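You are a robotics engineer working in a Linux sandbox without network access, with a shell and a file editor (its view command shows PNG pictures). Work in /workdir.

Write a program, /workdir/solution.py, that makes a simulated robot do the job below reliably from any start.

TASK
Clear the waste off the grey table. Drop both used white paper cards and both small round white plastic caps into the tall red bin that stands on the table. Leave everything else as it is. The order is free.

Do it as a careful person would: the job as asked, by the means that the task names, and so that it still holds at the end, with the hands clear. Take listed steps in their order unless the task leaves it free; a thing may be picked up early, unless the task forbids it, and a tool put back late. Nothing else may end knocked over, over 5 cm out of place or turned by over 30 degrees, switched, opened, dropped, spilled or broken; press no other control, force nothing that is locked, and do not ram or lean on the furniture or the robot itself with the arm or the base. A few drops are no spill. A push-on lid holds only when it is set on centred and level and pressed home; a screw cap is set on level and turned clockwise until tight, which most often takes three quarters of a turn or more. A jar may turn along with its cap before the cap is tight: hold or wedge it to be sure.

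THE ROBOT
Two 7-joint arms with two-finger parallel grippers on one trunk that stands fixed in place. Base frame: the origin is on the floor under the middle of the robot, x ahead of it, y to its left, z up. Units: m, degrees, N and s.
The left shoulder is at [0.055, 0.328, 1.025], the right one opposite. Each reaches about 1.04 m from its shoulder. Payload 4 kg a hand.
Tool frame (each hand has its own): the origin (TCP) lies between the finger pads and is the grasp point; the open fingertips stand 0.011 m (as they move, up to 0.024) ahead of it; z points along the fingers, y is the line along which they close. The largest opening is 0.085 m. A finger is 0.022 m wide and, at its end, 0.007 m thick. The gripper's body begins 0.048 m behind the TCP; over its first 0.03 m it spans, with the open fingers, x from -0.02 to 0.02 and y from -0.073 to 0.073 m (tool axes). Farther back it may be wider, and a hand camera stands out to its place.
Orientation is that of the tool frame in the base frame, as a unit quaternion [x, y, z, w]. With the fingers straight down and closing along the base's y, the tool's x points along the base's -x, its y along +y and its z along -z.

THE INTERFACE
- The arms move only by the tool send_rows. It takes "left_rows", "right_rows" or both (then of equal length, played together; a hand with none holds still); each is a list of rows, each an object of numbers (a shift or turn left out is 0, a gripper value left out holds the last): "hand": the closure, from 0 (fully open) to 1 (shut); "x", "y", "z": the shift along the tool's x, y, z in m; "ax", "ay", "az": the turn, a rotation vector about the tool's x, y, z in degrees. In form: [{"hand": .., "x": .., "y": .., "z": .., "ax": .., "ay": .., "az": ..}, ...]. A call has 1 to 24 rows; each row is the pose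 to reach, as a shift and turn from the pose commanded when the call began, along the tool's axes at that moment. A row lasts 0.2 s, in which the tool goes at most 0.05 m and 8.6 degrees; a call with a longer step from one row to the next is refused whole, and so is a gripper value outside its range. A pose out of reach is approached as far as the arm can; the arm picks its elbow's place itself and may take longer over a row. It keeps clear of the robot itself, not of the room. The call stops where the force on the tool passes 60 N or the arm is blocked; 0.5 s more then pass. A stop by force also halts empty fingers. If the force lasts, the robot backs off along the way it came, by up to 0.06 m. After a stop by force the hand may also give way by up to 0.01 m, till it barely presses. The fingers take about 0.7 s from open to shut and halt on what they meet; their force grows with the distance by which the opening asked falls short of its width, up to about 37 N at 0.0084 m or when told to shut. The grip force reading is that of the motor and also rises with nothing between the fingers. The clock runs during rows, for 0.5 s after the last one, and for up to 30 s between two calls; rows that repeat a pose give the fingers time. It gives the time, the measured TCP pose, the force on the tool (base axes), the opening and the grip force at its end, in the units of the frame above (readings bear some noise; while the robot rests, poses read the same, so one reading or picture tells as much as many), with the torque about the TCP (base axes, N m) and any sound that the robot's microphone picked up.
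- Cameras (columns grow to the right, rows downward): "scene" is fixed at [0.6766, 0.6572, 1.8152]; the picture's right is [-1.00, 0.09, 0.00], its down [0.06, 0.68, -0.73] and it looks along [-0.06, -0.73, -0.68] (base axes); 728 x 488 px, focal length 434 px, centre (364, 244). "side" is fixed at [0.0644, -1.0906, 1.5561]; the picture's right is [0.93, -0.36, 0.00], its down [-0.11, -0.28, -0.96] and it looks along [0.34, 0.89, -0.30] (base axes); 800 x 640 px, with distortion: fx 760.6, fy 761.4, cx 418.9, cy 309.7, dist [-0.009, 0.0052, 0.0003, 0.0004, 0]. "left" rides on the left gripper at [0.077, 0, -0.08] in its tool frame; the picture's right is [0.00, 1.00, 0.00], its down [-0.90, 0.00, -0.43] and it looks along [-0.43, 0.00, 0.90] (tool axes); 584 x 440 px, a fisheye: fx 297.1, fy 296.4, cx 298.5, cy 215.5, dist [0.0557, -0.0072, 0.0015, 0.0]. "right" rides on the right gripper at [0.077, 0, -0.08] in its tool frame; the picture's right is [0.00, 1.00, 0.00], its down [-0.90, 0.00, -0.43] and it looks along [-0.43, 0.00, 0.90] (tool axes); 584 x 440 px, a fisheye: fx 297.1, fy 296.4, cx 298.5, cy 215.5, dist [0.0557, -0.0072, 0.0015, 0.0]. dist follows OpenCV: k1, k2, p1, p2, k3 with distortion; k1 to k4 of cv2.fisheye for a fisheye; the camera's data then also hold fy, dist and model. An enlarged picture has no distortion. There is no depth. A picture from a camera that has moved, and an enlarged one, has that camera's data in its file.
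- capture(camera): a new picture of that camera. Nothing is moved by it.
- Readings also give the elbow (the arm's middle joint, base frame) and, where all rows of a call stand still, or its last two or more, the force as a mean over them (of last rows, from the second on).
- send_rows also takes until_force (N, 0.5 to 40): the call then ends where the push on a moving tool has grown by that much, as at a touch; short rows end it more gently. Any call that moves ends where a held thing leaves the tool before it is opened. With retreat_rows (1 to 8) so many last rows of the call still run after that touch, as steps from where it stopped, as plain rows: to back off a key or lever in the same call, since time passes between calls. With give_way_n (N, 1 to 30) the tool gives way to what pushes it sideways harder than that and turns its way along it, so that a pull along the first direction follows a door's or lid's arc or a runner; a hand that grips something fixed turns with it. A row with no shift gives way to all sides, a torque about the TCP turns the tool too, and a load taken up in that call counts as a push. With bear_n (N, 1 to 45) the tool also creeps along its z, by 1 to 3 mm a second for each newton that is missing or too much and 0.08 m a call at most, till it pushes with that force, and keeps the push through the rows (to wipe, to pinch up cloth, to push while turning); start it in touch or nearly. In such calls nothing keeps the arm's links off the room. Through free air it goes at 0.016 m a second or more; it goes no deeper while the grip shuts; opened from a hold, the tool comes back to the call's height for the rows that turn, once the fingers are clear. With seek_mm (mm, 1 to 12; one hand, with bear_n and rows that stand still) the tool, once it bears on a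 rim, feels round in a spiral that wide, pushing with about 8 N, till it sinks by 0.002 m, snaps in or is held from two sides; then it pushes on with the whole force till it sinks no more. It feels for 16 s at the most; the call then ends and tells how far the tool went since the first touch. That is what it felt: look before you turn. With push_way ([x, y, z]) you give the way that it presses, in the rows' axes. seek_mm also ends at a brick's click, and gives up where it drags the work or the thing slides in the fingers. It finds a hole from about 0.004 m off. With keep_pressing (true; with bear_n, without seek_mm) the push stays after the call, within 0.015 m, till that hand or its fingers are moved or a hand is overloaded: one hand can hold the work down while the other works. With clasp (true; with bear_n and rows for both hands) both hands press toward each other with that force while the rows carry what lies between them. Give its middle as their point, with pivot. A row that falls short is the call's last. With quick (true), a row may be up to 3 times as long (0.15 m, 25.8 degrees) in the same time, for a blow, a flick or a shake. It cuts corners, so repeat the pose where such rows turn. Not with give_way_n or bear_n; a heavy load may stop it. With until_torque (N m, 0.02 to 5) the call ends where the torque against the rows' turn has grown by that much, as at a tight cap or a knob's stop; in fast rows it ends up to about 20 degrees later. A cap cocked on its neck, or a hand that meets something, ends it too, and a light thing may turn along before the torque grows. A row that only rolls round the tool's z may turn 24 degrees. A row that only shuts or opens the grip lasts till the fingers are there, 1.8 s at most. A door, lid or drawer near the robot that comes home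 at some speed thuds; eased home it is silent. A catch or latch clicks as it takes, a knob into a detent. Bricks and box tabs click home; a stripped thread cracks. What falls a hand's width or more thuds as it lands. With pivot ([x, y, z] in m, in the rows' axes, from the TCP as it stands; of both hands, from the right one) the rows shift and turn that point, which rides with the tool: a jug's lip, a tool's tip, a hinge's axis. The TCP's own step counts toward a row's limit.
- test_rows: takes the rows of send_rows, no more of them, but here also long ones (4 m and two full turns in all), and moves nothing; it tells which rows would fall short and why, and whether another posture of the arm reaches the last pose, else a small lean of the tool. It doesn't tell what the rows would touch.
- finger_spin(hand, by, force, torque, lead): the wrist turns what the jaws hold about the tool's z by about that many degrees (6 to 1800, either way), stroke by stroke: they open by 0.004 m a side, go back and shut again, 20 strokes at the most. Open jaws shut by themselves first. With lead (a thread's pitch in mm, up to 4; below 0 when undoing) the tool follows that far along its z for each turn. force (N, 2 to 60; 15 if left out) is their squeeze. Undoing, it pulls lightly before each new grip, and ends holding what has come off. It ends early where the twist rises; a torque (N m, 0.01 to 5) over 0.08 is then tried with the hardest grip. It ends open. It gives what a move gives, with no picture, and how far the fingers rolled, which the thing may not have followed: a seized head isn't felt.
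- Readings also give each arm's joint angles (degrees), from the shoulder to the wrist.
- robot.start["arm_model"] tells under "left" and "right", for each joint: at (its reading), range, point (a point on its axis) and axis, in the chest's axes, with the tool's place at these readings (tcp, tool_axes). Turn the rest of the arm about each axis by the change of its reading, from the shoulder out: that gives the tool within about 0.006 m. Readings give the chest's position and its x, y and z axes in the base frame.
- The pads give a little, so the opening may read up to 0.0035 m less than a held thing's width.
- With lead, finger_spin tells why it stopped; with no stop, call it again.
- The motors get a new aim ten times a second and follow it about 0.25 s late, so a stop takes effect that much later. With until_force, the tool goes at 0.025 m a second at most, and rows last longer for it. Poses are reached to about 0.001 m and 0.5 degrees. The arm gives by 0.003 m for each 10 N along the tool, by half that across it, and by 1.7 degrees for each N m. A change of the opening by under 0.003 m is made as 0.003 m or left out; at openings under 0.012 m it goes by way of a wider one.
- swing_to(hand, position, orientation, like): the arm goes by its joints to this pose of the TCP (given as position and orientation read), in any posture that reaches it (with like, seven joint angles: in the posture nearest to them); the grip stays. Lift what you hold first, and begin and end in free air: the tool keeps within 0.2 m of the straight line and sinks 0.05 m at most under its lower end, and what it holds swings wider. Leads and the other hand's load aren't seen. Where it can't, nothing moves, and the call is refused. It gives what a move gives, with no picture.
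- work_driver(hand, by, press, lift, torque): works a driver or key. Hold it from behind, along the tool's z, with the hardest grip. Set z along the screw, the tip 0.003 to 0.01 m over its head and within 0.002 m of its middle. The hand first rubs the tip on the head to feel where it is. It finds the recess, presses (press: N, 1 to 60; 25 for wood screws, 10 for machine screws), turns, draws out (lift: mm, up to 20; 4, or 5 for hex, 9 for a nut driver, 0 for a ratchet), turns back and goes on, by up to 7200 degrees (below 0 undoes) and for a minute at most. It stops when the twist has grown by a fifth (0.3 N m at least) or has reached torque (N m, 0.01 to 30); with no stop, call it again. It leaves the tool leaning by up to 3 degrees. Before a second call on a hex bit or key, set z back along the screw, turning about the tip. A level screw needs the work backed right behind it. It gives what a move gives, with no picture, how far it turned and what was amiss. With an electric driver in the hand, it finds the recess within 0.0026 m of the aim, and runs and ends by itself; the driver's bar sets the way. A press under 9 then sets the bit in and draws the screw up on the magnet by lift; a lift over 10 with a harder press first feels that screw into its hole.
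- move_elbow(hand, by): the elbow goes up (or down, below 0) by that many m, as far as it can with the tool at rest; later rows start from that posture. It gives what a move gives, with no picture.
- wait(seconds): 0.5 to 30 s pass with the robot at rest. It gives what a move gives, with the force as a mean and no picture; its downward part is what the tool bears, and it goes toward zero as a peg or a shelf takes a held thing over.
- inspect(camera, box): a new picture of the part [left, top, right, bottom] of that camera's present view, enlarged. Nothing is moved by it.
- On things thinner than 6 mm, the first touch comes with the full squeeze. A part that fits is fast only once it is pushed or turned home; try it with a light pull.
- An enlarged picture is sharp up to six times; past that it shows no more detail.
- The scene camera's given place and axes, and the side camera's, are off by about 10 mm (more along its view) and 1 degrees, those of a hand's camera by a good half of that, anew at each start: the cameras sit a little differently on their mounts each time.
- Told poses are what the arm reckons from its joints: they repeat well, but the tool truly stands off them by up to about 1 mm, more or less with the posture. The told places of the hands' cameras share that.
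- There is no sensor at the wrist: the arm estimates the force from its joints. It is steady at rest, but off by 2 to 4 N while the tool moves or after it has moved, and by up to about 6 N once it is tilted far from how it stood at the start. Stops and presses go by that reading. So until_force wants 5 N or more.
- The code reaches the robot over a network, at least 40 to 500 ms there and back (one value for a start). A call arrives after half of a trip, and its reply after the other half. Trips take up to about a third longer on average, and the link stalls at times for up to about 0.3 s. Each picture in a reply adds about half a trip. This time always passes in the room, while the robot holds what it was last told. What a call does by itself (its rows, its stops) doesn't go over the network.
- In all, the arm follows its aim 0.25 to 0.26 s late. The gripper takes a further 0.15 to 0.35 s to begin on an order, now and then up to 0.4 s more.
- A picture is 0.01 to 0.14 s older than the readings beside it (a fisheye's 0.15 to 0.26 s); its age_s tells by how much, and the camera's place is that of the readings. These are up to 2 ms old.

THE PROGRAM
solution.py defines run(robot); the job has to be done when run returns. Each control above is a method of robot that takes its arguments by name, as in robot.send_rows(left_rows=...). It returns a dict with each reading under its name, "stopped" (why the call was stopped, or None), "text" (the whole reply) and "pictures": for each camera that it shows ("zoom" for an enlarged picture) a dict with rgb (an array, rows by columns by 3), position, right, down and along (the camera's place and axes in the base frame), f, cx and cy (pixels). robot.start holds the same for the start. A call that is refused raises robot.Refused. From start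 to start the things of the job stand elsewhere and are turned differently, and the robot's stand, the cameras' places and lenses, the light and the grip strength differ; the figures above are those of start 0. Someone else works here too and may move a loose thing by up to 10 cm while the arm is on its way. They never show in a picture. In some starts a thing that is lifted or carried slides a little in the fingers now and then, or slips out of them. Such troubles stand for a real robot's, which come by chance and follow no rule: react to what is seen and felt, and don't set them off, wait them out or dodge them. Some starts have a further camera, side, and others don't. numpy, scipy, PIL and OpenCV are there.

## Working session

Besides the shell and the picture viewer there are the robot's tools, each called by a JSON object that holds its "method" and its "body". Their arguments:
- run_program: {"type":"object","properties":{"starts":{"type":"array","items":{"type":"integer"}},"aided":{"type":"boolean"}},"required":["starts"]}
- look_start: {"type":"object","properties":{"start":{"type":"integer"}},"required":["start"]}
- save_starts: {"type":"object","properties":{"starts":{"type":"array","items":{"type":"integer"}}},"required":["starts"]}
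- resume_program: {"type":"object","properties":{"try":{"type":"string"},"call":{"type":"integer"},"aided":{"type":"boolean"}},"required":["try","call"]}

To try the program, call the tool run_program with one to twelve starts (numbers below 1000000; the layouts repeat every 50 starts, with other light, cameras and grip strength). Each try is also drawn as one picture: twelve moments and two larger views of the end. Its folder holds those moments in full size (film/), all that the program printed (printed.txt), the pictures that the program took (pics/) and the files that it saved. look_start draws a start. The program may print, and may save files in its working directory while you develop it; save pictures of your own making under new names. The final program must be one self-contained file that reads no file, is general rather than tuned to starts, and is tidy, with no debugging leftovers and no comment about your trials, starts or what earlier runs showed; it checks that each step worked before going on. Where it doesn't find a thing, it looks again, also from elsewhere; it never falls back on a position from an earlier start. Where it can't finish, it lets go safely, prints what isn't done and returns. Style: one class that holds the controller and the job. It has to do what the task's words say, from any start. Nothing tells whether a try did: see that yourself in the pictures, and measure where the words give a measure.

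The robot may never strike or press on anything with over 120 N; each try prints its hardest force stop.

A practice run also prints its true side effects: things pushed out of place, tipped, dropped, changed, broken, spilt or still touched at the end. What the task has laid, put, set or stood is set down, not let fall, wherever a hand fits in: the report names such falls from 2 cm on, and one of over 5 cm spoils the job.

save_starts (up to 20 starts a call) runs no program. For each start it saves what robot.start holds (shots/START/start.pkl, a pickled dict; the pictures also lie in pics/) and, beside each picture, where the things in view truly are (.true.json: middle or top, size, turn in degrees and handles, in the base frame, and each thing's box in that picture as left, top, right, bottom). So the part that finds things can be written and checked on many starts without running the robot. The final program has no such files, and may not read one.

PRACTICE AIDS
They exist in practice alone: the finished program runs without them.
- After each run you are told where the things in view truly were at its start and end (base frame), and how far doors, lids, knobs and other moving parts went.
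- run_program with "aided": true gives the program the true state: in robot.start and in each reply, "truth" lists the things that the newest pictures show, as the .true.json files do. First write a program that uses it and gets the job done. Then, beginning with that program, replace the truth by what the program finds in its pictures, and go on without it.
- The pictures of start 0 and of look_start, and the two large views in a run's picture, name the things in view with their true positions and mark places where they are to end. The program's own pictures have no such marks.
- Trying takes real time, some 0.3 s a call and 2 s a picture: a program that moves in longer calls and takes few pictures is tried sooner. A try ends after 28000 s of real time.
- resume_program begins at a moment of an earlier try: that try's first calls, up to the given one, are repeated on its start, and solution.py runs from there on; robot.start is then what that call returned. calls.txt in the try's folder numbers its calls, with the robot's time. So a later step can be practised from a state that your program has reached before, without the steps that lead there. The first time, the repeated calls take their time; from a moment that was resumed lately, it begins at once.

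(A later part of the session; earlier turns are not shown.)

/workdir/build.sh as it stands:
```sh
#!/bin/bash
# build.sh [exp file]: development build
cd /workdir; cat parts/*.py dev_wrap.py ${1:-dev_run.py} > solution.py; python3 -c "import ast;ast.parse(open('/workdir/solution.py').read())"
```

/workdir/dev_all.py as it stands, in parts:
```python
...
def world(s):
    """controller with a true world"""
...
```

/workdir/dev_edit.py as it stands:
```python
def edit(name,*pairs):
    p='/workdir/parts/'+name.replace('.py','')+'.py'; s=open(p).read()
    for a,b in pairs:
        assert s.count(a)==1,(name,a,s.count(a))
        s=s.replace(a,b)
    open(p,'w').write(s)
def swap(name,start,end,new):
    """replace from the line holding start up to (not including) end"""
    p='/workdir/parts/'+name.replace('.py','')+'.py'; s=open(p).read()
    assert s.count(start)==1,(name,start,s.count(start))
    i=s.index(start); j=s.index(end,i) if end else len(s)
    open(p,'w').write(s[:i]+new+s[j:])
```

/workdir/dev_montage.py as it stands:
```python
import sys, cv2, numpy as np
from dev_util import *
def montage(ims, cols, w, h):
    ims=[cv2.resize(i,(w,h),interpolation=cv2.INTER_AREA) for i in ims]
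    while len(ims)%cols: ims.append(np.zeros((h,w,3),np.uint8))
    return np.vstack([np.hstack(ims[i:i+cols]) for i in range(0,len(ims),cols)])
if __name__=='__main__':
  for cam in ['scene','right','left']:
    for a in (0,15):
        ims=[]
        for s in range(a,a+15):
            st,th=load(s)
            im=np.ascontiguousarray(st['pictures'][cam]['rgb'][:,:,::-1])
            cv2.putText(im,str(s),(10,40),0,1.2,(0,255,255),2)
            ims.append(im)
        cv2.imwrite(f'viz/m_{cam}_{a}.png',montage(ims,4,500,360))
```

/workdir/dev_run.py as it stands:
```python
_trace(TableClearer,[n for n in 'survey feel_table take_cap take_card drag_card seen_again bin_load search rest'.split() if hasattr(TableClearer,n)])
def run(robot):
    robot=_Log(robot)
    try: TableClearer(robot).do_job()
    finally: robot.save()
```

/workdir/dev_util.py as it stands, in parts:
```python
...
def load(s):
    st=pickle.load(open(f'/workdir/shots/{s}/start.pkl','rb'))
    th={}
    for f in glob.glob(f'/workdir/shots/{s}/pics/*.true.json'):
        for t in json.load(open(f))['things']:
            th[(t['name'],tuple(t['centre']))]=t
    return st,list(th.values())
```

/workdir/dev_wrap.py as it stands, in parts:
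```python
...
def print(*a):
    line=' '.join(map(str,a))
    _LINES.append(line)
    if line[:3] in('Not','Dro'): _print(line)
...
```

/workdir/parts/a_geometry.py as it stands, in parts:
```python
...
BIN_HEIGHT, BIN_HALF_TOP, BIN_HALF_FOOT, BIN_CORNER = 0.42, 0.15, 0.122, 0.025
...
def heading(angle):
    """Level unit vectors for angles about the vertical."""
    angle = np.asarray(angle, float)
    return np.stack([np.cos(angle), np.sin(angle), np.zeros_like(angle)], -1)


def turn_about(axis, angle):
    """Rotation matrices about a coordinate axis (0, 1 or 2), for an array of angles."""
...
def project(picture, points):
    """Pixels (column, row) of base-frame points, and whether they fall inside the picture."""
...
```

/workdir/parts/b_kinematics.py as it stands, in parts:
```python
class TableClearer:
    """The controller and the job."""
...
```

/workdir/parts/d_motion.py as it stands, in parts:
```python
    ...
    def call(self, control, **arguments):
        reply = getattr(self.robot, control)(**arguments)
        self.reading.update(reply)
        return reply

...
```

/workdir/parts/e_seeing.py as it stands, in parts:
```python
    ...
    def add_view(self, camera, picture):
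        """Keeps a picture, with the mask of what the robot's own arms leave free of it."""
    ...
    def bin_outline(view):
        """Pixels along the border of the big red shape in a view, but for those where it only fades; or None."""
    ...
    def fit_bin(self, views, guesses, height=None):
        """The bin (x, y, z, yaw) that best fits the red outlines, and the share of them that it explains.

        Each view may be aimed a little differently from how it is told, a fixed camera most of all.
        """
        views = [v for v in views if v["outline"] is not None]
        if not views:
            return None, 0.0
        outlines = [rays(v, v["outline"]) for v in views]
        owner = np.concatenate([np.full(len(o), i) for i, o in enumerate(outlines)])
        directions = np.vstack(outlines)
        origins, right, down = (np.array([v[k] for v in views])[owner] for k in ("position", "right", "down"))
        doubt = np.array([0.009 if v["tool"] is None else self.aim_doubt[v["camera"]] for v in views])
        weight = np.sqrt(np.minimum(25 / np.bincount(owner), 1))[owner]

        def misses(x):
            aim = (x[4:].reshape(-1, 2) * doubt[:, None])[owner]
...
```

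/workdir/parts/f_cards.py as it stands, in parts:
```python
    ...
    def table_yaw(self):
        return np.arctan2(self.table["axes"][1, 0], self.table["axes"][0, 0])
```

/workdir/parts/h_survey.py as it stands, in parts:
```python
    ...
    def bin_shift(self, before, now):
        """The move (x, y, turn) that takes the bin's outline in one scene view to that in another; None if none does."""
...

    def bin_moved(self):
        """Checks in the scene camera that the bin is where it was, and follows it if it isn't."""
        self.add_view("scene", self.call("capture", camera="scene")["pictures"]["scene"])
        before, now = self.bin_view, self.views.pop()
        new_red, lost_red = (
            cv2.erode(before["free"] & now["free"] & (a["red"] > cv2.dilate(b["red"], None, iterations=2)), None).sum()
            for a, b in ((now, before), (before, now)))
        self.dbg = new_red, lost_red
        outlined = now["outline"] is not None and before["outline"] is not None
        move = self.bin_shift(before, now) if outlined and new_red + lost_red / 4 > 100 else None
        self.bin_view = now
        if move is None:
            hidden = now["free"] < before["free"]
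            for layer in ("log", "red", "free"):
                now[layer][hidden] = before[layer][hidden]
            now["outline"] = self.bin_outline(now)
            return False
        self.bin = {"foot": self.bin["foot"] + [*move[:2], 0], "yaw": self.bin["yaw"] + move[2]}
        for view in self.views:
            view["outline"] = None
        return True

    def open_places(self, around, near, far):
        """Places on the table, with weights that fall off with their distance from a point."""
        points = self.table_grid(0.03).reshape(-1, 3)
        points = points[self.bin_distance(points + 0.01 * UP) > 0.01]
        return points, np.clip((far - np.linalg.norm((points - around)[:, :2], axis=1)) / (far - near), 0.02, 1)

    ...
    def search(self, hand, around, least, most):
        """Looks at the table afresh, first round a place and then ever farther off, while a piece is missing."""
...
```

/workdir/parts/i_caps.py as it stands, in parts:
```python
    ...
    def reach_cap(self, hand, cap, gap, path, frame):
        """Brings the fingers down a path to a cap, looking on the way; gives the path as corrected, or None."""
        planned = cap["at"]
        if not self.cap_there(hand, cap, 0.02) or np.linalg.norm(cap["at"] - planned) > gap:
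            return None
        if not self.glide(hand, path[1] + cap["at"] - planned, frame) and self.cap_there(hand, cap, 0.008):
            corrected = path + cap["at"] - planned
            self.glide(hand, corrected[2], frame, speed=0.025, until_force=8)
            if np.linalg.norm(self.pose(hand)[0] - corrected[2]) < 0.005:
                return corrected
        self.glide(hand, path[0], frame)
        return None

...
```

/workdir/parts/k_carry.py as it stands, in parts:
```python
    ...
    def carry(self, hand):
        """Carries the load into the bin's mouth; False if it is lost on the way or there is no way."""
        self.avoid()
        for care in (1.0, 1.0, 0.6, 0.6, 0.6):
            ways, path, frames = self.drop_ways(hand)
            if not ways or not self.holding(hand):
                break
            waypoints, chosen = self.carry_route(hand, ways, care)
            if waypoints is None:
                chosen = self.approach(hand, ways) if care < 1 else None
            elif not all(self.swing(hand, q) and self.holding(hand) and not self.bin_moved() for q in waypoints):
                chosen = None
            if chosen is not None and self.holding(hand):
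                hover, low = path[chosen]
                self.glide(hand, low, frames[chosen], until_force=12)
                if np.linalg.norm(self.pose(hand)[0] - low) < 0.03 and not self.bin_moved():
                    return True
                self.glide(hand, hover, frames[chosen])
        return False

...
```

View /workdir/viz/a.png

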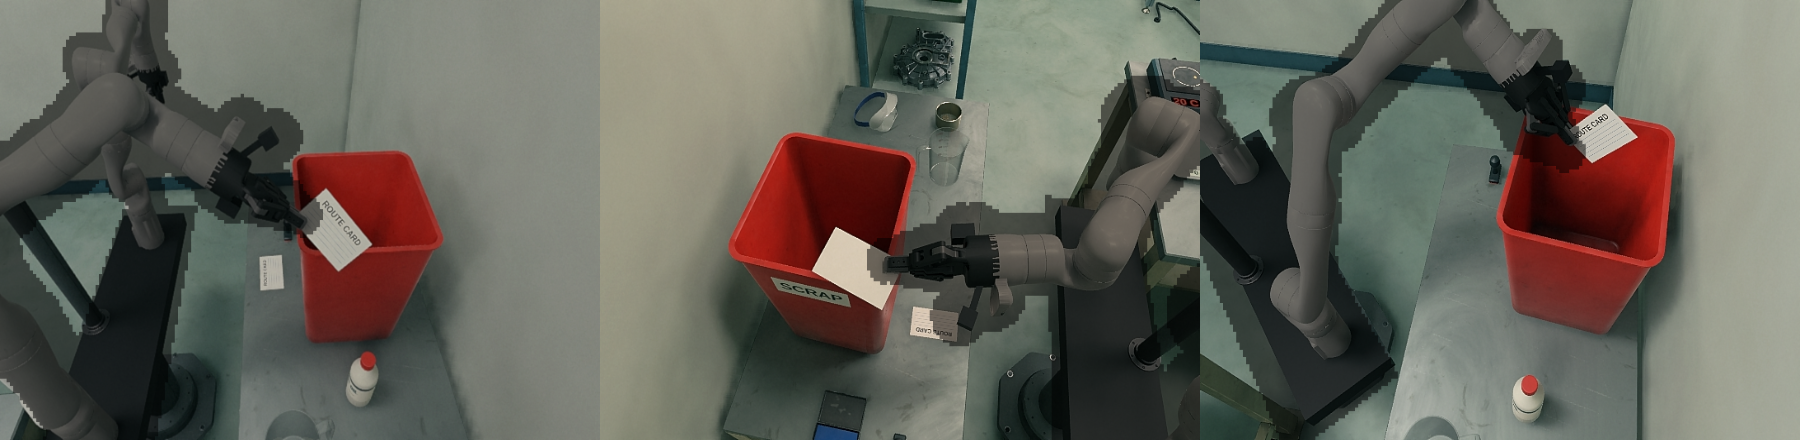

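```bash
cd /workdir && python - <<'E'
from dev_edit import *
edit('h_survey',('hidden = now["free"] < before["free"]','hidden = (now["free"] < before["free"]) | (now["red"] < before["red"])'))
E
cat > dev_bm.py <<'E'
from dev_all import *
import sys,copy
rng=np.random.default_rng(0)
def paint(T,pic,foot,yaw,free):
    """the picture with the real bin greyed out and a model bin painted in"""
    v=T.add_view('scene',pic); T.views.pop(); im=pic['rgb'].copy()
    im[(cv2.dilate(v['red'],None,iterations=5)>0)&(v['free']>0)]=110
    c=np.array([[1,1],[1,-1],[-1,-1],[-1,1]]); P=np.vstack([np.column_stack([c*h,[z]*4]) for h,z in((BIN_HALF_FOOT-.008,0),(BIN_HALF_TOP-.008,BIN_HEIGHT))])@turn_about(2,yaw).T+foot
    m=np.zeros(im.shape[:2],np.uint8); cv2.fillConvexPoly(m,cv2.convexHull(project(v,P)[0].astype(np.int32)),1)
    im[m>0]=(150,30,25); im[v['free']==0]=140
    return dict(pic,rgb=im)
for f in sorted(glob.glob('runs/0%s*/calls.pkl'%sys.argv[1])):
    st,calls=pickle.load(open(f,'rb')); s=int(f.split('start')[1].split('/')[0])%50
    T=TableClearer(types.SimpleNamespace(start=st)); T.bin_view=T.add_view('scene',st['pictures']['scene'])
    T.bin=world(s)[0].bin; U=copy.copy(T); U.views=[]
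    U.bin_view=U.add_view('scene',paint(U,st['pictures']['scene'],T.bin['foot'],T.bin['yaw'],None))
    res=[];fp=0;out=[]
    for name,kw,r in calls:
        if isinstance(r,str): continue
        T.reading.update(r)
        if name=='capture' and kw['camera']=='scene':
            for h in T.arms: T.loads[h]=[(0,0,.06,.08)] if .001<T.reading[h+'_opening']<.007 else []
            T.robot=types.SimpleNamespace(capture=lambda camera:r); fp+=T.bin_moved(); res.append(T.dbg)
            if len(sys.argv)>2 and len(res)%9==3:
                W=copy.copy(U); W.views=[]; d=heading(rng.uniform(0,7))*rng.uniform(0.03,0.1); a=rng.choice([0,0.3,-0.2])
                p=paint(W,r['pictures']['scene'],U.bin['foot']+d,U.bin['yaw']+a,None)
                W.robot=types.SimpleNamespace(capture=lambda camera:{'pictures':{'scene':p}}); m=W.bin_moved()
                out.append('%s%.0f>%.0f/%.0f'%('' if m else 'MISS',1000*np.linalg.norm(d),1000*np.linalg.norm(W.bin['foot']-U.bin['foot']-d),np.degrees(W.bin['yaw']-U.bin['yaw']-a)))
            if len(sys.argv)>2:
                p=paint(U,r['pictures']['scene'],U.bin['foot'],U.bin['yaw'],None); U.robot=types.SimpleNamespace(capture=lambda camera:{'pictures':{'scene':p}}); U.bin_moved()
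    if res: print(f[5:-10],len(res),'false',fp,np.max(res,0),out)
E
(python dev_bm.py '2[0-4]' > /tmp/a.txt & python dev_bm.py '2[5-6]' p > /tmp/b.txt & python dev_bm.py '1[4-7]' > /tmp/c.txt; wait); cat /tmp/c.txt /tmp/a.txt | awk '{printf "%s %s %s%s%s; ",$1,$4,$5,$6,$7}'; echo; cat /tmp/b.txt
```

```text
015_start1 0 [01][]; 015_start11 0 [040]; 015_start13 0 [0638]; 015_start16 0 [0306]; 015_start19 0 [00][]; 016_start15 0 [050]; 016_start17 0 [1058][]; 016_start18 0 [00][]; 016_start20 0 [07][]; 016_start21 0 [062]; 016_start22 0 [0415]; 016_start23 0 [06][]; 017_start24 0 [0149]; 017_start25 0 [0251]; 017_start26 0 [00][]; 017_start27 0 [00][]; 017_start28 0 [037]; 017_start29 0 [71137]; 022_start1 0 [00][]; 022_start101 0 [01][]; 022_start151 0 [00][]; 022_start51 0 [00][]; 022_start52 0 [00][]; 022_start55 0 [0405]; 023_start151 0 [00][]; 023_start201 0 [00][]; 023_start251 0 [02][]; 023_start51 0 [00][]; 023_start61 0 [2678]; 023_start62 0 [0151]; 024_start61 0 [0535]; 024_start62 0 [094]; 024_start63 0 [0160]; 024_start64 0 [72135]; 024_start65 0 [83][]; 024_start66 0 [048]; 
025_start301 40 false 0 [ 0 67] ['49>4/0', '87>5/0', '72>3/-1', '95>1/-1', '30>3/1']
025_start351 41 false 0 [  0 250] ['81>5/-1', '90>3/0', '60>1/-5', '39>0/0', '73>4/-1']
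025_start67 36 false 0 [  6 122] ['100>1/-1', '76>1/-1', '57>3/-1', '67>3/0']
025_start68 34 false 0 [ 0 69] ['64>1/-1', '55>1/-1', '53>6/-1', '57>6/-5']
025_start69 43 false 0 [  0 117] ['46>2/-1', '88>4/-5', '47>4/-1', '54>4/-1', '62>1/-1']
025_start70 39 false 0 [0 0] ['34>4/-1', '44>4/-1', '51>3/0', '44>1/5', '37>6/5']
026_start401 40 false 0 [ 0 81] ['95>1/1', '65>5/-5', '73>4/1', '62>2/-1', '65>2/1']
026_start451 36 false 0 [0 4] ['59>5/1', '80>4/-1', '81>4/-1', '98>3/-1']
026_start71 34 false 0 [0 1] ['99>10/0', 'MISS40>40/-17', '88>4/-1', '46>5/-1']
026_start72 35 false 0 [ 0 18] ['49>3/-1', '61>4/0', '81>3/-1', '32>7/-1']
026_start73 48 false 0 [ 0 96] ['83>2/-1', '95>5/0', '35>3/0', '60>3/-1', '48>5/-1', '92>4/0']
026_start74 34 false 0 [ 0 78] ['50>2/0', '69>4/-1', '50>3/-1', '87>7/-1']
```

```bash
cd /workdir && python - <<'E'
from dev_edit import *
swap('h_survey','    def bin_moved(self):','    def open_places(self','''    def bin_moved(self):
        """Checks in the scene camera that no red shows where there was none, and follows the bin if it has moved."""
        self.add_view("scene", self.call("capture", camera="scene")["pictures"]["scene"])
        before, now = self.bin_view, self.views.pop()
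        new_red = before["free"] & now["free"] & (now["red"] > cv2.dilate(before["red"], None, iterations=2))
        if cv2.erode(new_red, None).sum() < 100 or before["outline"] is None:
            hidden = (now["free"] < before["free"]) | (now["red"] < before["red"])
            for layer in ("log", "red", "free"):
                now[layer][hidden] = before[layer][hidden]
            self.bin_view = dict(now, outline=self.bin_outline(now))
            return False
        move = None if now["outline"] is None else self.bin_shift(before, now)
        if move is not None:
            self.bin, self.bin_view = {"foot": self.bin["foot"] + [*move[:2], 0], "yaw": self.bin["yaw"] + move[2]}, now
            for view in self.views:
                view["outline"] = None
        return move is not None

''')
edit('e_seeing',('''        if not views:
            return None, 0.0
''','''        if not views:
            return np.array(guesses[0]), 0.0
'''))
E
sed -i 's/res.append(T.dbg)/res.append(0)/' dev_bm.py; python dev_bm.py '26' p; sed -i 's/search rest/search rest bin_shift/' dev_run.py; cat dev_wrap.py
```

```text
026_start401 40 false 0 0 ['49>4/0', '87>4/0', '72>8/-1', '95>1/-1', '30>3/1']
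026_start451 36 false 0 0 ['81>5/-1', '90>3/0', '60>1/1', '39>0/0']
026_start71 34 false 0 0 ['73>4/-1', '100>8/-1', '76>7/-1', '57>3/5']
026_start72 35 false 0 0 ['67>5/0', '64>1/-1', '55>9/-1', '53>4/5']
026_start73 48 false 0 0 ['57>5/1', '46>5/-1', '88>4/1', '47>5/-1', '54>4/-1', '62>8/-1']
026_start74 34 false 0 0 ['34>4/-1', '44>5/-1', '51>3/0', '44>1/-1']

# ---- development wrapper: logs calls, keeps pictures
import pickle as _pk, time as _time
_LINES=[]
def _say(line,loud=False):
    _LINES.append(line)
    if loud: _print(line[:200])
_print=print
def print(*a):
    line=' '.join(map(str,a))
    _LINES.append(line)
    if line[:3] in('Not','Dro'): _print(line)
class _Log:
    def __init__(s,robot):
        s.r=robot; s.start=robot.start; s.Refused=robot.Refused; s.calls=[]
    def __getattr__(s,name):
        def f(**kw):
            try: rep=getattr(s.r,name)(**kw)
            except s.Refused as e:
                _say('  [%d %s] REFUSED %s'%(len(s.calls)+1,name,str(e)[:100]),True); s.calls.append((name,kw,'refused:'+str(e))); raise
            s.calls.append((name,kw,rep))
            h=kw.get('hand') or ('left' if 'left_rows' in kw else 'right')
            if h+'_position' in rep:
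                stop=rep.get('stopped') or ''; op=rep[h+'_opening']
                loud=bool(rep.get('heard')) and not 0.05<op<0.065 or bool(stop) and 'as much as was asked' not in stop and not('left the tool' in stop and op>0.035 and rep[h+'_position'][2]<0.93)
                _say('  [%d %s] t=%.0f p=%s F=%s op=%.4f %s %s'%(len(s.calls),name,rep['time'],np.round(rep[h+'_position'],3).tolist(),rep[h+'_contact_force'],op,rep.get('heard') or '',stop[:90]),loud)
            return rep
        return f
    def save(s): _pk.dump((s.start,s.calls),open('calls.pkl','wb')); open('trace.txt','w').write('\n'.join(_LINES)+'\n')
def _trace(cls,names):
    for n in names:
        def wrapit(f,n=n):
            def g(self,*a,**k):
                t=_time.process_time(); r=f(self,*a,**k)
                d=[np.round(x['at'][:2],3).tolist() for x in a if isinstance(x,dict) and 'at' in x]
                extra=''; things=[(x['kind'],x['at'][:2].round(3).tolist(),round(float(x['belief']),1)) for x in self.things]
                if n=='search': extra=str(things)
                if n in('survey','feel_table'):
                    extra='z=%.4f yaw=%.2f u0=%.4f bin=%s %.1f tall=%s mount=%s\n     things=%s'%(self.table['origin'][2],np.degrees(self.table_yaw()),self.table['origin']@self.table['axes'][:,0],self.bin['foot'][:2].round(3),np.degrees(self.bin['yaw']),[c[0][:2].round(3).tolist() for c in self.tall_things],self.mounts['right'].round(4),things)
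                _say('%s call=%d t=%.0f cpu=%.1f %s -> %s %s'%(n,len(self.robot.calls),self.reading['time'],_time.process_time()-t,d or '',r,extra),n=='search' or n in('take_cap','take_card','bin_load') and not r)
                return r
            return g
        setattr(cls,n,wrapit(getattr(cls,n)))
```

```bash
cd /workdir && python - <<'E'
from dev_edit import *
edit('k_carry',('until_force=12','until_force=8'))
E
sed -i "s/n=='search' or/n in('search','bin_shift') or/" dev_wrap.py; cat > dev_j.py <<'E'
from dev_all import *
import re
W={}
out=[]
for f in sorted(glob.glob('runs/*/trace.txt')):
    s=int(f.split('start')[1].split('/')[0])%50
    m=re.search(r'feel_table.*z=(\S+) yaw=(\S+) u0=(\S+) bin=\[\s*(\S+)\s+(\S+)\s*\] (\S+)',open(f).read())
    if not m: continue
    if s not in W: T=world(s)[0]; W[s]=(T.bin,np.degrees(T.table_yaw()),T.table['origin']@T.table['axes'][:,0])
    z,yaw,u,x,y,a=map(float,m.groups()); b,ty,tu=W[s]
    out.append((f[5:-10],1000*(z-.84),yaw-ty,1000*(u-tu),1000*np.hypot(x-b['foot'][0],y-b['foot'][1]),(a-np.degrees(b['yaw'])+45)%90-45))
A=np.array([o[1:] for o in out]); print(len(A)); 
for k,n in enumerate('z yaw u bin binyaw'.split()):
    i=np.argsort(-np.abs(A[:,k]))[:4]; print(n,np.median(A[:,k]).round(2),[(out[j][0],round(A[j,k],1)) for j in i])
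E
python dev_j.py; ./build.sh
```

```text
64
z -0.8 [('016_start18', np.float64(-1.8)), ('016_start15', np.float64(-1.5)), ('016_start23', np.float64(-1.5)), ('016_start20', np.float64(-1.4))]
yaw 0.03 [('015_start19', np.float64(0.4)), ('025_start69', np.float64(0.3)), ('025_start67', np.float64(-0.3)), ('024_start62', np.float64(0.2))]
u 0.85 [('026_start71', np.float64(3.5)), ('023_start62', np.float64(3.4)), ('018_start58', np.float64(2.8)), ('015_start13', np.float64(2.8))]
bin 2.83 [('026_start71', np.float64(108.8)), ('010_start10', np.float64(29.3)), ('023_start151', np.float64(6.4)), ('010_start8', np.float64(6.3))]
binyaw 0.2 [('026_start71', np.float64(-37.5)), ('010_start10', np.float64(-2.5)), ('011_start11', np.float64(1.5)), ('010_start8', np.float64(1.2))]
```

{"method": "run_program", "body": {"starts": [71,75,76,77,78,79]}}

```text
start 71: the program ran to its end; ended at 467 s after 198 calls; force stops 0; side effects: none; picture: runs/027_start71/film.png
truly, at the start (base frame, m): blanking cap middle [0.276, -0.883, 0.85], turned -57.0 degrees; scrap bin middle [0.6, -0.655, 1.05], turned -136.0 degrees; blanking cap middle [0.236, -0.716, 0.85], turned 28.0 degrees; route card middle [0.494, -0.326, 0.841], turned 104.0 degrees; route card middle [0.27, -0.574, 0.841], turned 9.0 degrees; bottle cap middle [0.332, -0.827, 1.023], turned -135.0 degrees; measuring jug middle [0.12, -0.799, 0.912], turned -25.0 degrees; gear oil bottle middle [0.332, -0.827, 0.934], turned -135.0 degrees
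truly, at the end (base frame, m): blanking cap middle [0.623, -0.661, 0.854], turned 122.0 degrees; scrap bin middle [0.6, -0.655, 1.05], turned -136.0 degrees; blanking cap middle [0.728, -0.654, 0.854], turned 96.0 degrees; route card middle [0.539, -0.628, 0.845], turned 135.0 degrees; route card middle [0.548, -0.621, 0.848], turned 15.0 degrees; bottle cap middle [0.332, -0.827, 1.023], turned -135.0 degrees; measuring jug middle [0.12, -0.799, 0.912], turned -25.0 degrees; gear oil bottle middle [0.332, -0.827, 0.934], turned -135.0 degrees
search call=197 t=462 cpu=6.4  -> None [('cap', [0.158, -0.854], 0.3)]
Dropped into the bin: 2 cards and 2 caps.

start 75: the program ran to its end; ended at 397 s after 202 calls; force stops 0; side effects: none; picture: runs/027_start75/film.png
truly, at the start (base frame, m): blanking cap middle [0.48, -0.025, 0.85], turned 174.0 degrees; scrap bin middle [0.77, 0.056, 1.05], turned -180.0 degrees; blanking cap middle [0.853, -0.155, 0.85], turned -63.0 degrees; route card middle [0.514, 0.154, 0.841], turned 77.0 degrees; route card middle [0.557, -0.045, 0.841], turned 92.0 degrees; measuring jug middle [0.6, -0.43, 0.912], turned 20.0 degrees; rubber stamp middle [0.6, 0.326, 0.879], turned -90.0 degrees; bottle cap middle [0.77, -0.3, 1.023], turned -90.0 degrees
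truly, at the end (base frame, m): blanking cap middle [0.754, -0.046, 0.863], turned -81.0 degrees; scrap bin middle [0.77, 0.056, 1.05], turned 180.0 degrees; blanking cap middle [0.785, 0.082, 0.854], turned 107.0 degrees; route card middle [0.778, 0.119, 0.861], turned -88.0 degrees; route card middle [0.811, 0.125, 0.862], turned 20.0 degrees
  [130 swing_to] REFUSED it found no way there; nothing moved
search call=200 t=389 cpu=5.4  -> None []
Dropped into the bin: 2 cards and 2 caps.

start 76: the program ran to its end; ended at 439 s after 209 calls; force stops 0; side effects: none; picture: runs/027_start76/film.png
truly, at the start (base frame, m): blanking cap middle [0.526, -0.102, 0.85], turned 16.0 degrees; scrap bin middle [0.72, 0.105, 1.05], turned -180.0 degrees; blanking cap middle [0.811, -0.11, 0.85], turned 116.0 degrees; route card middle [0.45, 0.113, 0.841], turned 173.0 degrees; route card middle [0.472, -0.009, 0.841], turned -172.0 degrees; measuring jug middle [0.55, -0.38, 0.912], turned 20.0 degrees; rubber stamp middle [0.55, 0.375, 0.879], turned -90.0 degrees; bottle cap middle [0.72, -0.25, 1.023], turned -90.0 degrees; gear oil bottle middle [0.72, -0.25, 0.934], turned -90.0 degrees; scrap tin middle [0.55, -0.62, 0.865], turned 180.0 degrees; ink pad middle [0.7, 0.355, 0.848], turned -180.0 degrees
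truly, at the end (base frame, m): blanking cap middle [0.793, 0.205, 0.854], turned -22.0 degrees; scrap bin middle [0.72, 0.105, 1.05], turned 180.0 degrees; blanking cap middle [0.613, 0.107, 0.864], turned 25.0 degrees; route card middle [0.714, 0.074, 0.845], turned -163.0 degrees; route card middle [0.671, 0.17, 0.846], turned 155.0 degrees
search call=207 t=430 cpu=7.6  -> None []
Dropped into the bin: 2 cards and 2 caps.

start 77: the program ran to its end; ended at 376 s after 209 calls; force stops 0; side effects: none; picture: runs/027_start77/film.png
truly, at the start (base frame, m): blanking cap middle [0.617, -0.171, 0.85], turned 171.0 degrees; scrap bin middle [0.816, 0.0, 1.05], turned -180.0 degrees; blanking cap middle [0.928, -0.221, 0.85], turned 37.0 degrees; route card middle [0.58, 0.109, 0.841], turned 106.0 degrees; route card middle [0.559, -0.062, 0.841], turned -39.0 degrees; measuring jug middle [0.6, -0.43, 0.912], turned 20.0 degrees; rubber stamp middle [0.646, 0.27, 0.879], turned -90.0 degrees; bottle cap middle [0.77, -0.3, 1.023], turned -90.0 degrees
truly, at the end (base frame, m): blanking cap middle [0.861, -0.007, 0.854], turned -47.0 degrees; scrap bin middle [0.816, 0.0, 1.05], turned 180.0 degrees; blanking cap middle [0.82, 0.022, 0.854], turned -58.0 degrees; route card middle [0.759, 0.061, 0.857], turned -174.0 degrees; route card middle [0.754, -0.024, 0.855], turned -2.0 degrees
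  [150 swing_to] REFUSED it found no way there; nothing moved
search call=207 t=368 cpu=5.9  -> None []
Dropped into the bin: 2 cards and 2 caps.

start 78: the program ran to its end; ended at 378 s after 189 calls; force stops 0; side effects: none; picture: runs/027_start78/film.png
truly, at the start (base frame, m): blanking cap middle [0.643, -0.255, 0.85], turned 149.0 degrees; scrap bin middle [0.87, -0.056, 1.05], turned 92.0 degrees; blanking cap middle [0.513, -0.23, 0.85], turned -3.0 degrees; route card middle [0.605, 0.127, 0.841], turned -48.0 degrees; route card middle [0.551, -0.036, 0.841], turned 36.0 degrees; measuring jug middle [0.6, -0.43, 0.912], turned 20.0 degrees; rubber stamp middle [0.627, 0.27, 0.879], turned -90.0 degrees; bottle cap middle [0.77, -0.3, 1.023], turned -90.0 degrees
truly, at the end (base frame, m): blanking cap middle [0.837, -0.074, 0.864], turned -56.0 degrees; scrap bin middle [0.87, -0.056, 1.05], turned 93.0 degrees; blanking cap middle [0.834, 0.017, 0.864], turned -142.0 degrees; route card middle [0.81, -0.054, 0.872], turned -15.0 degrees; route card middle [0.882, -0.122, 0.845], turned 11.0 degrees
search call=187 t=369 cpu=6.2  -> None []
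Dropped into the bin: 2 cards and 2 caps.

start 79: the program ran to its end; ended at 400 s after 209 calls; force stops 0; side effects: none; picture: runs/027_start79/film.png
truly, at the start (base frame, m): blanking cap middle [0.481, -0.089, 0.85], turned 153.0 degrees; scrap bin middle [0.803, 0.036, 1.05], turned 177.0 degrees; blanking cap middle [0.628, -0.258, 0.85], turned 135.0 degrees; route card middle [0.508, 0.19, 0.841], turned 58.0 degrees; route card middle [0.553, 0.063, 0.841], turned 2.0 degrees; measuring jug middle [0.6, -0.43, 0.912], turned 20.0 degrees; rubber stamp middle [0.6, 0.365, 0.879], turned -90.0 degrees; bottle cap middle [0.77, -0.3, 1.023], turned -90.0 degrees
truly, at the end (base frame, m): blanking cap middle [0.895, 0.053, 0.854], turned -12.0 degrees; scrap bin middle [0.803, 0.036, 1.05], turned 177.0 degrees; blanking cap middle [0.834, 0.054, 0.854], turned 72.0 degrees; route card middle [0.786, 0.027, 0.859], turned -12.0 degrees; route card middle [0.739, 0.006, 0.851], turned 93.0 degrees
search call=207 t=391 cpu=5.9  -> None []
Dropped into the bin: 2 cards and 2 caps.
```

{"method": "run_program", "body": {"starts": [100,102,103,104,105,106]}}

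```text
start 100: the program ran to its end; ended at 368 s after 199 calls; force stops 0; side effects: none; picture: runs/028_start100/film.png
truly, at the start (base frame, m): blanking cap middle [0.522, -0.073, 0.85], turned 92.0 degrees; scrap bin middle [0.752, -0.04, 1.05], turned -85.0 degrees; blanking cap middle [0.477, -0.185, 0.85], turned 50.0 degrees; route card middle [0.46, 0.197, 0.841], turned 31.0 degrees; route card middle [0.532, 0.067, 0.841], turned 87.0 degrees; rubber stamp middle [0.479, 0.32, 0.879], turned -90.0 degrees; measuring jug middle [0.55, -0.38, 0.912], turned 20.0 degrees; bottle cap middle [0.72, -0.25, 1.023], turned -90.0 degrees; ink pad middle [0.629, 0.3, 0.848], turned -180.0 degrees; gear oil bottle middle [0.72, -0.25, 0.934], turned -90.0 degrees; scrap tin middle [0.55, -0.62, 0.865], turned 180.0 degrees
truly, at the end (base frame, m): blanking cap middle [0.707, 0.015, 0.864], turned 126.0 degrees; scrap bin middle [0.752, -0.04, 1.05], turned -85.0 degrees; blanking cap middle [0.788, -0.012, 0.854], turned -112.0 degrees; route card middle [0.697, -0.045, 0.845], turned -3.0 degrees; route card middle [0.708, -0.1, 0.847], turned -80.0 degrees
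search call=196 t=357 cpu=5.7  -> None []
Dropped into the bin: 2 cards and 2 caps.

start 102: the program ran to its end; ended at 420 s after 222 calls; force stops 0; side effects: none; picture: runs/028_start102/film.png
truly, at the start (base frame, m): blanking cap middle [0.426, -0.142, 0.85], turned 138.0 degrees; scrap bin middle [0.799, -0.102, 1.05], turned 86.0 degrees; blanking cap middle [0.484, -0.289, 0.85], turned 10.0 degrees; route card middle [0.448, 0.137, 0.841], turned 121.0 degrees; route card middle [0.572, -0.271, 0.841], turned -94.0 degrees; measuring jug middle [0.55, -0.48, 0.912], turned 20.0 degrees; rubber stamp middle [0.55, 0.258, 0.879], turned -90.0 degrees; bottle cap middle [0.72, -0.35, 1.023], turned -90.0 degrees; gear oil bottle middle [0.72, -0.35, 0.934], turned -90.0 degrees; ink pad middle [0.7, 0.238, 0.848], turned -180.0 degrees
truly, at the end (base frame, m): blanking cap middle [0.803, -0.1, 0.854], turned 66.0 degrees; scrap bin middle [0.799, -0.102, 1.05], turned 86.0 degrees; blanking cap middle [0.872, -0.045, 0.864], turned -21.0 degrees; route card middle [0.872, -0.134, 0.845], turned 73.0 degrees; route card middle [0.79, -0.045, 0.859], turned -38.0 degrees
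take_cap call=72 t=133 cpu=3.5 [[0.483, -0.29]] -> False 
search call=219 t=410 cpu=6.5  -> None [('card', [0.871, -0.51], 0.1)]
Dropped into the bin: 2 cards and 2 caps.

start 103: the program ran to its end; ended at 393 s after 205 calls; force stops 0; side effects: none; picture: runs/028_start103/film.png
truly, at the start (base frame, m): blanking cap middle [0.519, -0.248, 0.85], turned -54.0 degrees; scrap bin middle [0.799, -0.044, 1.05], turned 82.0 degrees; blanking cap middle [0.62, -0.266, 0.85], turned -22.0 degrees; route card middle [0.53, 0.1, 0.841], turned -90.0 degrees; route card middle [0.53, -0.06, 0.841], turned -86.0 degrees; measuring jug middle [0.6, -0.43, 0.912], turned 20.0 degrees; rubber stamp middle [0.56, 0.27, 0.879], turned -90.0 degrees; bottle cap middle [0.77, -0.3, 1.023], turned -90.0 degrees; ink pad middle [0.71, 0.25, 0.848], turned -180.0 degrees
truly, at the end (base frame, m): blanking cap middle [0.736, 0.071, 0.864], turned -52.0 degrees; scrap bin middle [0.799, -0.044, 1.05], turned 82.0 degrees; blanking cap middle [0.827, -0.023, 0.854], turned 27.0 degrees; route card middle [0.751, -0.017, 0.845], turned -93.0 degrees; route card middle [0.732, -0.118, 0.845], turned 176.0 degrees
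  [173 swing_to] REFUSED it found no way there; nothing moved
search call=202 t=383 cpu=5.7  -> None []
Dropped into the bin: 2 cards and 2 caps.

start 104: the program ran to its end; ended at 480 s after 210 calls; force stops 0; side effects: none; picture: runs/028_start104/film.png
truly, at the start (base frame, m): blanking cap middle [0.231, -0.644, 0.85], turned 134.0 degrees; scrap bin middle [0.556, -0.697, 1.05], turned 44.0 degrees; blanking cap middle [0.31, -0.733, 0.85], turned -121.0 degrees; route card middle [0.449, -0.375, 0.841], turned -104.0 degrees; route card middle [0.327, -0.518, 0.841], turned -144.0 degrees; measuring jug middle [0.156, -0.764, 0.912], turned -25.0 degrees; bottle cap middle [0.368, -0.792, 1.023], turned -135.0 degrees; gear oil bottle middle [0.368, -0.792, 0.934], turned -135.0 degrees; rusty washer middle [0.005, -0.928, 0.845], turned 135.0 degrees; scrap tin middle [-0.014, -0.933, 0.865], turned 135.0 degrees; rusty washer middle [-0.028, -0.919, 0.845], turned 135.0 degrees
truly, at the end (base frame, m): blanking cap middle [0.606, -0.601, 0.864], turned 179.0 degrees; scrap bin middle [0.556, -0.697, 1.05], turned 43.0 degrees; blanking cap middle [0.566, -0.694, 0.854], turned 106.0 degrees; route card middle [0.557, -0.748, 0.854], turned -11.0 degrees; route card middle [0.583, -0.655, 0.857], turned -27.0 degrees; measuring jug middle [0.156, -0.764, 0.912], turned -25.0 degrees; bottle cap middle [0.368, -0.792, 1.023], turned -135.0 degrees; gear oil bottle middle [0.368, -0.792, 0.934], turned -135.0 degrees; scrap tin middle [-0.014, -0.933, 0.865], turned 135.0 degrees
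search call=207 t=467 cpu=5.8  -> None []
Dropped into the bin: 2 cards and 2 caps.

start 105: the program ran to its end; ended at 390 s after 196 calls; force stops 0; side effects: none; picture: runs/028_start105/film.png
truly, at the start (base frame, m): blanking cap middle [0.361, -0.675, 0.85], turned -84.0 degrees; scrap bin middle [0.599, -0.616, 1.05], turned 43.0 degrees; blanking cap middle [0.25, -0.653, 0.85], turned -75.0 degrees; route card middle [0.438, -0.373, 0.841], turned -134.0 degrees; route card middle [0.303, -0.482, 0.841], turned 26.0 degrees; measuring jug middle [0.156, -0.764, 0.912], turned -25.0 degrees; bottle cap middle [0.368, -0.792, 1.023], turned -135.0 degrees; gear oil bottle middle [0.368, -0.792, 0.934], turned -135.0 degrees; rusty washer middle [0.005, -0.928, 0.845], turned 135.0 degrees; scrap tin middle [-0.014, -0.933, 0.865], turned 135.0 degrees; rusty washer middle [-0.028, -0.919, 0.845], turned 135.0 degrees
truly, at the end (base frame, m): blanking cap middle [0.63, -0.619, 0.854], turned 112.0 degrees; scrap bin middle [0.599, -0.616, 1.05], turned 42.0 degrees; blanking cap middle [0.727, -0.594, 0.864], turned -33.0 degrees; route card middle [0.526, -0.611, 0.848], turned -87.0 degrees; route card middle [0.538, -0.594, 0.845], turned 124.0 degrees; measuring jug middle [0.156, -0.764, 0.912], turned -25.0 degrees; bottle cap middle [0.368, -0.792, 1.023], turned -135.0 degrees; gear oil bottle middle [0.368, -0.792, 0.934], turned -135.0 degrees
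search call=194 t=384 cpu=5.3  -> None []
Dropped into the bin: 2 cards and 2 caps.

start 106: the program ran to its end; ended at 358 s after 195 calls; force stops 0; side effects: none; picture: runs/028_start106/film.png
truly, at the start (base frame, m): blanking cap middle [0.586, -0.263, 0.85], turned 62.0 degrees; scrap bin middle [0.775, -0.033, 1.05], turned 80.0 degrees; blanking cap middle [0.783, -0.388, 0.85], turned -165.0 degrees; route card middle [0.522, 0.15, 0.841], turned -94.0 degrees; route card middle [0.508, -0.033, 0.841], turned 92.0 degrees; measuring jug middle [0.6, -0.43, 0.912], turned 20.0 degrees; rubber stamp middle [0.569, 0.27, 0.879], turned -90.0 degrees; bottle cap middle [0.77, -0.3, 1.023], turned -90.0 degrees
truly, at the end (base frame, m): blanking cap middle [0.803, -0.015, 0.854], turned 62.0 degrees; scrap bin middle [0.775, -0.033, 1.05], turned 80.0 degrees; blanking cap middle [0.832, -0.148, 0.864], turned 131.0 degrees; route card middle [0.746, -0.03, 0.857], turned 148.0 degrees; route card middle [0.728, 0.031, 0.845], turned -87.0 degrees
search call=193 t=349 cpu=6.1  -> None []
Dropped into the bin: 2 cards and 2 caps.
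```

{"method": "run_program", "body": {"starts": [107,108,109,110,111,112]}}

```text
start 107: the program ran to its end; ended at 472 s after 222 calls; force stops 0; side effects: none; picture: runs/029_start107/film.png
truly, at the start (base frame, m): blanking cap middle [0.547, -0.153, 0.85], turned 178.0 degrees; scrap bin middle [0.832, 0.08, 1.05], turned -87.0 degrees; blanking cap middle [0.806, -0.14, 0.85], turned 4.0 degrees; route card middle [0.559, 0.152, 0.841], turned -125.0 degrees; route card middle [0.607, 0.005, 0.841], turned 77.0 degrees; measuring jug middle [0.6, -0.43, 0.912], turned 20.0 degrees; rubber stamp middle [0.6, 0.361, 0.879], turned -90.0 degrees; bottle cap middle [0.77, -0.3, 1.023], turned -90.0 degrees
truly, at the end (base frame, m): blanking cap middle [0.891, 0.105, 0.854], turned 9.0 degrees; scrap bin middle [0.832, 0.08, 1.05], turned -87.0 degrees; blanking cap middle [0.867, 0.061, 0.854], turned 154.0 degrees; route card middle [0.77, 0.104, 0.847], turned -174.0 degrees; route card middle [0.774, 0.025, 0.845], turned 62.0 degrees
take_card call=103 t=220 cpu=7.5 [[0.558, 0.151]] -> False 
search call=108 t=229 cpu=3.2  -> None [('card', [0.607, 0.004], 2.0), ('card', [0.58, 0.245], 1.0)]
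take_card call=109 t=229 cpu=0.7 [[0.58, 0.245]] -> None 
  [145 swing_to] REFUSED it found no way there; nothing moved
take_card call=162 t=334 cpu=0.7 [[0.58, 0.245]] -> None 
search call=220 t=463 cpu=5.0  -> None []
Dropped into the bin: 2 cards and 2 caps.

start 108: the program ran to its end; ended at 397 s after 219 calls; force stops 0; side effects: none; picture: runs/029_start108/film.png
truly, at the start (base frame, m): blanking cap middle [0.359, -0.517, 0.85], turned -16.0 degrees; scrap bin middle [0.623, -0.655, 1.05], turned -28.0 degrees; blanking cap middle [0.45, -0.807, 0.85], turned -136.0 degrees; route card middle [0.553, -0.246, 0.841], turned -64.0 degrees; route card middle [0.428, -0.411, 0.841], turned -142.0 degrees; measuring jug middle [0.156, -0.764, 0.912], turned -25.0 degrees; bottle cap middle [0.368, -0.792, 1.023], turned -135.0 degrees; gear oil bottle middle [0.368, -0.792, 0.934], turned -135.0 degrees; rusty washer middle [0.005, -0.928, 0.845], turned 135.0 degrees; scrap tin middle [-0.014, -0.933, 0.865], turned 135.0 degrees; rusty washer middle [-0.028, -0.919, 0.845], turned 135.0 degrees
truly, at the end (base frame, m): blanking cap middle [0.59, -0.753, 0.863], turned 102.0 degrees; scrap bin middle [0.623, -0.655, 1.05], turned -28.0 degrees; blanking cap middle [0.752, -0.635, 0.854], turned 105.0 degrees; route card middle [0.567, -0.63, 0.845], turned -30.0 degrees; route card middle [0.657, -0.698, 0.847], turned 124.0 degrees; measuring jug middle [0.156, -0.764, 0.912], turned -25.0 degrees; bottle cap middle [0.368, -0.792, 1.023], turned -135.0 degrees; gear oil bottle middle [0.368, -0.792, 0.934], turned -135.0 degrees; scrap tin middle [-0.014, -0.933, 0.865], turned 135.0 degrees
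search call=218 t=390 cpu=6.8  -> None []
Dropped into the bin: 2 cards and 2 caps.

start 109: the program ran to its end; ended at 475 s after 238 calls; force stops 0; side effects: none; picture: runs/029_start109/film.png
truly, at the start (base frame, m): blanking cap middle [0.23, -0.654, 0.85], turned 100.0 degrees; scrap bin middle [0.556, -0.622, 1.05], turned 40.0 degrees; blanking cap middle [0.187, -0.557, 0.85], turned 84.0 degrees; route card middle [0.436, -0.4, 0.841], turned -48.0 degrees; route card middle [0.299, -0.49, 0.841], turned -76.0 degrees; measuring jug middle [0.156, -0.764, 0.912], turned -25.0 degrees; bottle cap middle [0.368, -0.792, 1.023], turned -135.0 degrees; gear oil bottle middle [0.368, -0.792, 0.934], turned -135.0 degrees; rusty washer middle [0.005, -0.928, 0.845], turned 135.0 degrees; scrap tin middle [-0.014, -0.933, 0.865], turned 135.0 degrees; rusty washer middle [-0.028, -0.919, 0.845], turned 135.0 degrees
truly, at the end (base frame, m): blanking cap middle [0.66, -0.638, 0.863], turned 148.0 degrees; scrap bin middle [0.556, -0.622, 1.05], turned 40.0 degrees; blanking cap middle [0.624, -0.572, 0.854], turned -153.0 degrees; route card middle [0.563, -0.692, 0.846], turned 73.0 degrees; route card middle [0.484, -0.612, 0.845], turned -31.0 degrees; measuring jug middle [0.156, -0.764, 0.912], turned -25.0 degrees; bottle cap middle [0.368, -0.792, 1.023], turned -135.0 degrees; gear oil bottle middle [0.368, -0.792, 0.934], turned -135.0 degrees; rusty washer middle [0.005, -0.928, 0.845], turned 135.0 degrees; scrap tin middle [-0.014, -0.933, 0.865], turned 135.0 degrees; rusty washer middle [-0.028, -0.919, 0.845], turned 135.0 degrees
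search call=237 t=468 cpu=6.4  -> None []
Dropped into the bin: 2 cards and 2 caps.

start 110: the program ran to its end; ended at 360 s after 206 calls; force stops 0; side effects: none; picture: runs/029_start110/film.png
truly, at the start (base frame, m): blanking cap middle [0.531, -0.156, 0.85], turned 41.0 degrees; scrap bin middle [0.868, 0.029, 1.05], turned 14.0 degrees; blanking cap middle [0.625, -0.164, 0.85], turned 58.0 degrees; route card middle [0.484, 0.263, 0.841], turned -91.0 degrees; route card middle [0.519, 0.043, 0.841], turned 133.0 degrees; measuring jug middle [0.6, -0.38, 0.912], turned 20.0 degrees; rubber stamp middle [0.6, 0.396, 0.879], turned -90.0 degrees; bottle cap middle [0.77, -0.25, 1.023], turned -90.0 degrees
truly, at the end (base frame, m): blanking cap middle [0.875, -0.035, 0.854], turned 166.0 degrees; scrap bin middle [0.868, 0.029, 1.05], turned 14.0 degrees; blanking cap middle [0.899, 0.049, 0.854], turned -2.0 degrees; route card middle [0.894, -0.019, 0.865], turned 146.0 degrees; route card middle [0.902, -0.028, 0.866], turned -76.0 degrees
  [123 swing_to] REFUSED it found no way there; nothing moved
search call=204 t=352 cpu=6.7  -> None []
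Dropped into the bin: 2 cards and 2 caps.

start 111: the program ran to its end; ended at 481 s after 259 calls; force stops 0; side effects: none; picture: runs/029_start111/film.png
truly, at the start (base frame, m): blanking cap middle [0.195, -0.625, 0.85], turned 53.0 degrees; scrap bin middle [0.564, -0.651, 1.05], turned -44.0 degrees; blanking cap middle [0.456, -0.82, 0.85], turned 126.0 degrees; route card middle [0.306, -0.443, 0.841], turned -138.0 degrees; route card middle [0.296, -0.681, 0.841], turned -56.0 degrees; measuring jug middle [0.156, -0.764, 0.912], turned -25.0 degrees; bottle cap middle [0.368, -0.792, 1.023], turned -135.0 degrees; gear oil bottle middle [0.368, -0.792, 0.934], turned -135.0 degrees; rusty washer middle [0.005, -0.928, 0.845], turned 135.0 degrees; scrap tin middle [-0.014, -0.933, 0.865], turned 135.0 degrees; rusty washer middle [-0.028, -0.919, 0.845], turned 135.0 degrees
truly, at the end (base frame, m): blanking cap middle [0.671, -0.662, 0.854], turned 110.0 degrees; scrap bin middle [0.564, -0.651, 1.05], turned -44.0 degrees; blanking cap middle [0.572, -0.511, 0.864], turned 75.0 degrees; route card middle [0.558, -0.649, 0.845], turned 27.0 degrees; route card middle [0.632, -0.638, 0.858], turned 33.0 degrees; measuring jug middle [0.156, -0.764, 0.912], turned -25.0 degrees; bottle cap middle [0.368, -0.792, 1.023], turned -135.0 degrees; gear oil bottle middle [0.368, -0.792, 0.934], turned -135.0 degrees
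take_cap call=92 t=191 cpu=2.4 [[0.195, -0.626]] -> False 
search call=96 t=197 cpu=3.1  -> None [('card', [0.296, -0.68], 2.0), ('card', [0.306, -0.443], 2.0), ('cap', [0.456, -0.82], 1.9), ('cap', [0.211, -0.569], 1.3)]
search call=257 t=473 cpu=7.2  -> None []
Dropped into the bin: 2 cards and 2 caps.

start 112: the program ran to its end; ended at 561 s after 254 calls; force stops 0; side effects: none; picture: runs/029_start112/film.png
truly, at the start (base frame, m): blanking cap middle [0.269, -0.768, 0.85], turned -66.0 degrees; scrap bin middle [0.501, -0.658, 1.05], turned 135.0 degrees; blanking cap middle [0.25, -0.891, 0.85], turned 126.0 degrees; route card middle [0.378, -0.451, 0.841], turned -44.0 degrees; route card middle [0.271, -0.54, 0.841], turned 120.0 degrees; bottle cap middle [0.332, -0.827, 1.023], turned -135.0 degrees; measuring jug middle [0.12, -0.799, 0.912], turned -25.0 degrees; gear oil bottle middle [0.332, -0.827, 0.934], turned -135.0 degrees
truly, at the end (base frame, m): blanking cap middle [0.612, -0.689, 0.854], turned -149.0 degrees; scrap bin middle [0.501, -0.658, 1.05], turned 135.0 degrees; blanking cap middle [0.566, -0.702, 0.854], turned -94.0 degrees; route card middle [0.496, -0.636, 0.845], turned -46.0 degrees; route card middle [0.514, -0.767, 0.88], turned -107.0 degrees; bottle cap middle [0.332, -0.827, 1.023], turned -135.0 degrees; measuring jug middle [0.112, -0.794, 0.912], turned -22.0 degrees; gear oil bottle middle [0.332, -0.827, 0.934], turned -135.0 degrees
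take_cap call=91 t=204 cpu=1.6 [[0.25, -0.891]] -> False 
search call=95 t=210 cpu=2.4  -> None [('card', [0.271, -0.539], 2.0), ('card', [0.378, -0.451], 2.0), ('cap', [0.234, -0.825], 1.6)]
search call=252 t=551 cpu=6.6  -> None [('card', [0.344, -0.911], 0.1)]
Dropped into the bin: 2 cards and 2 caps.
```

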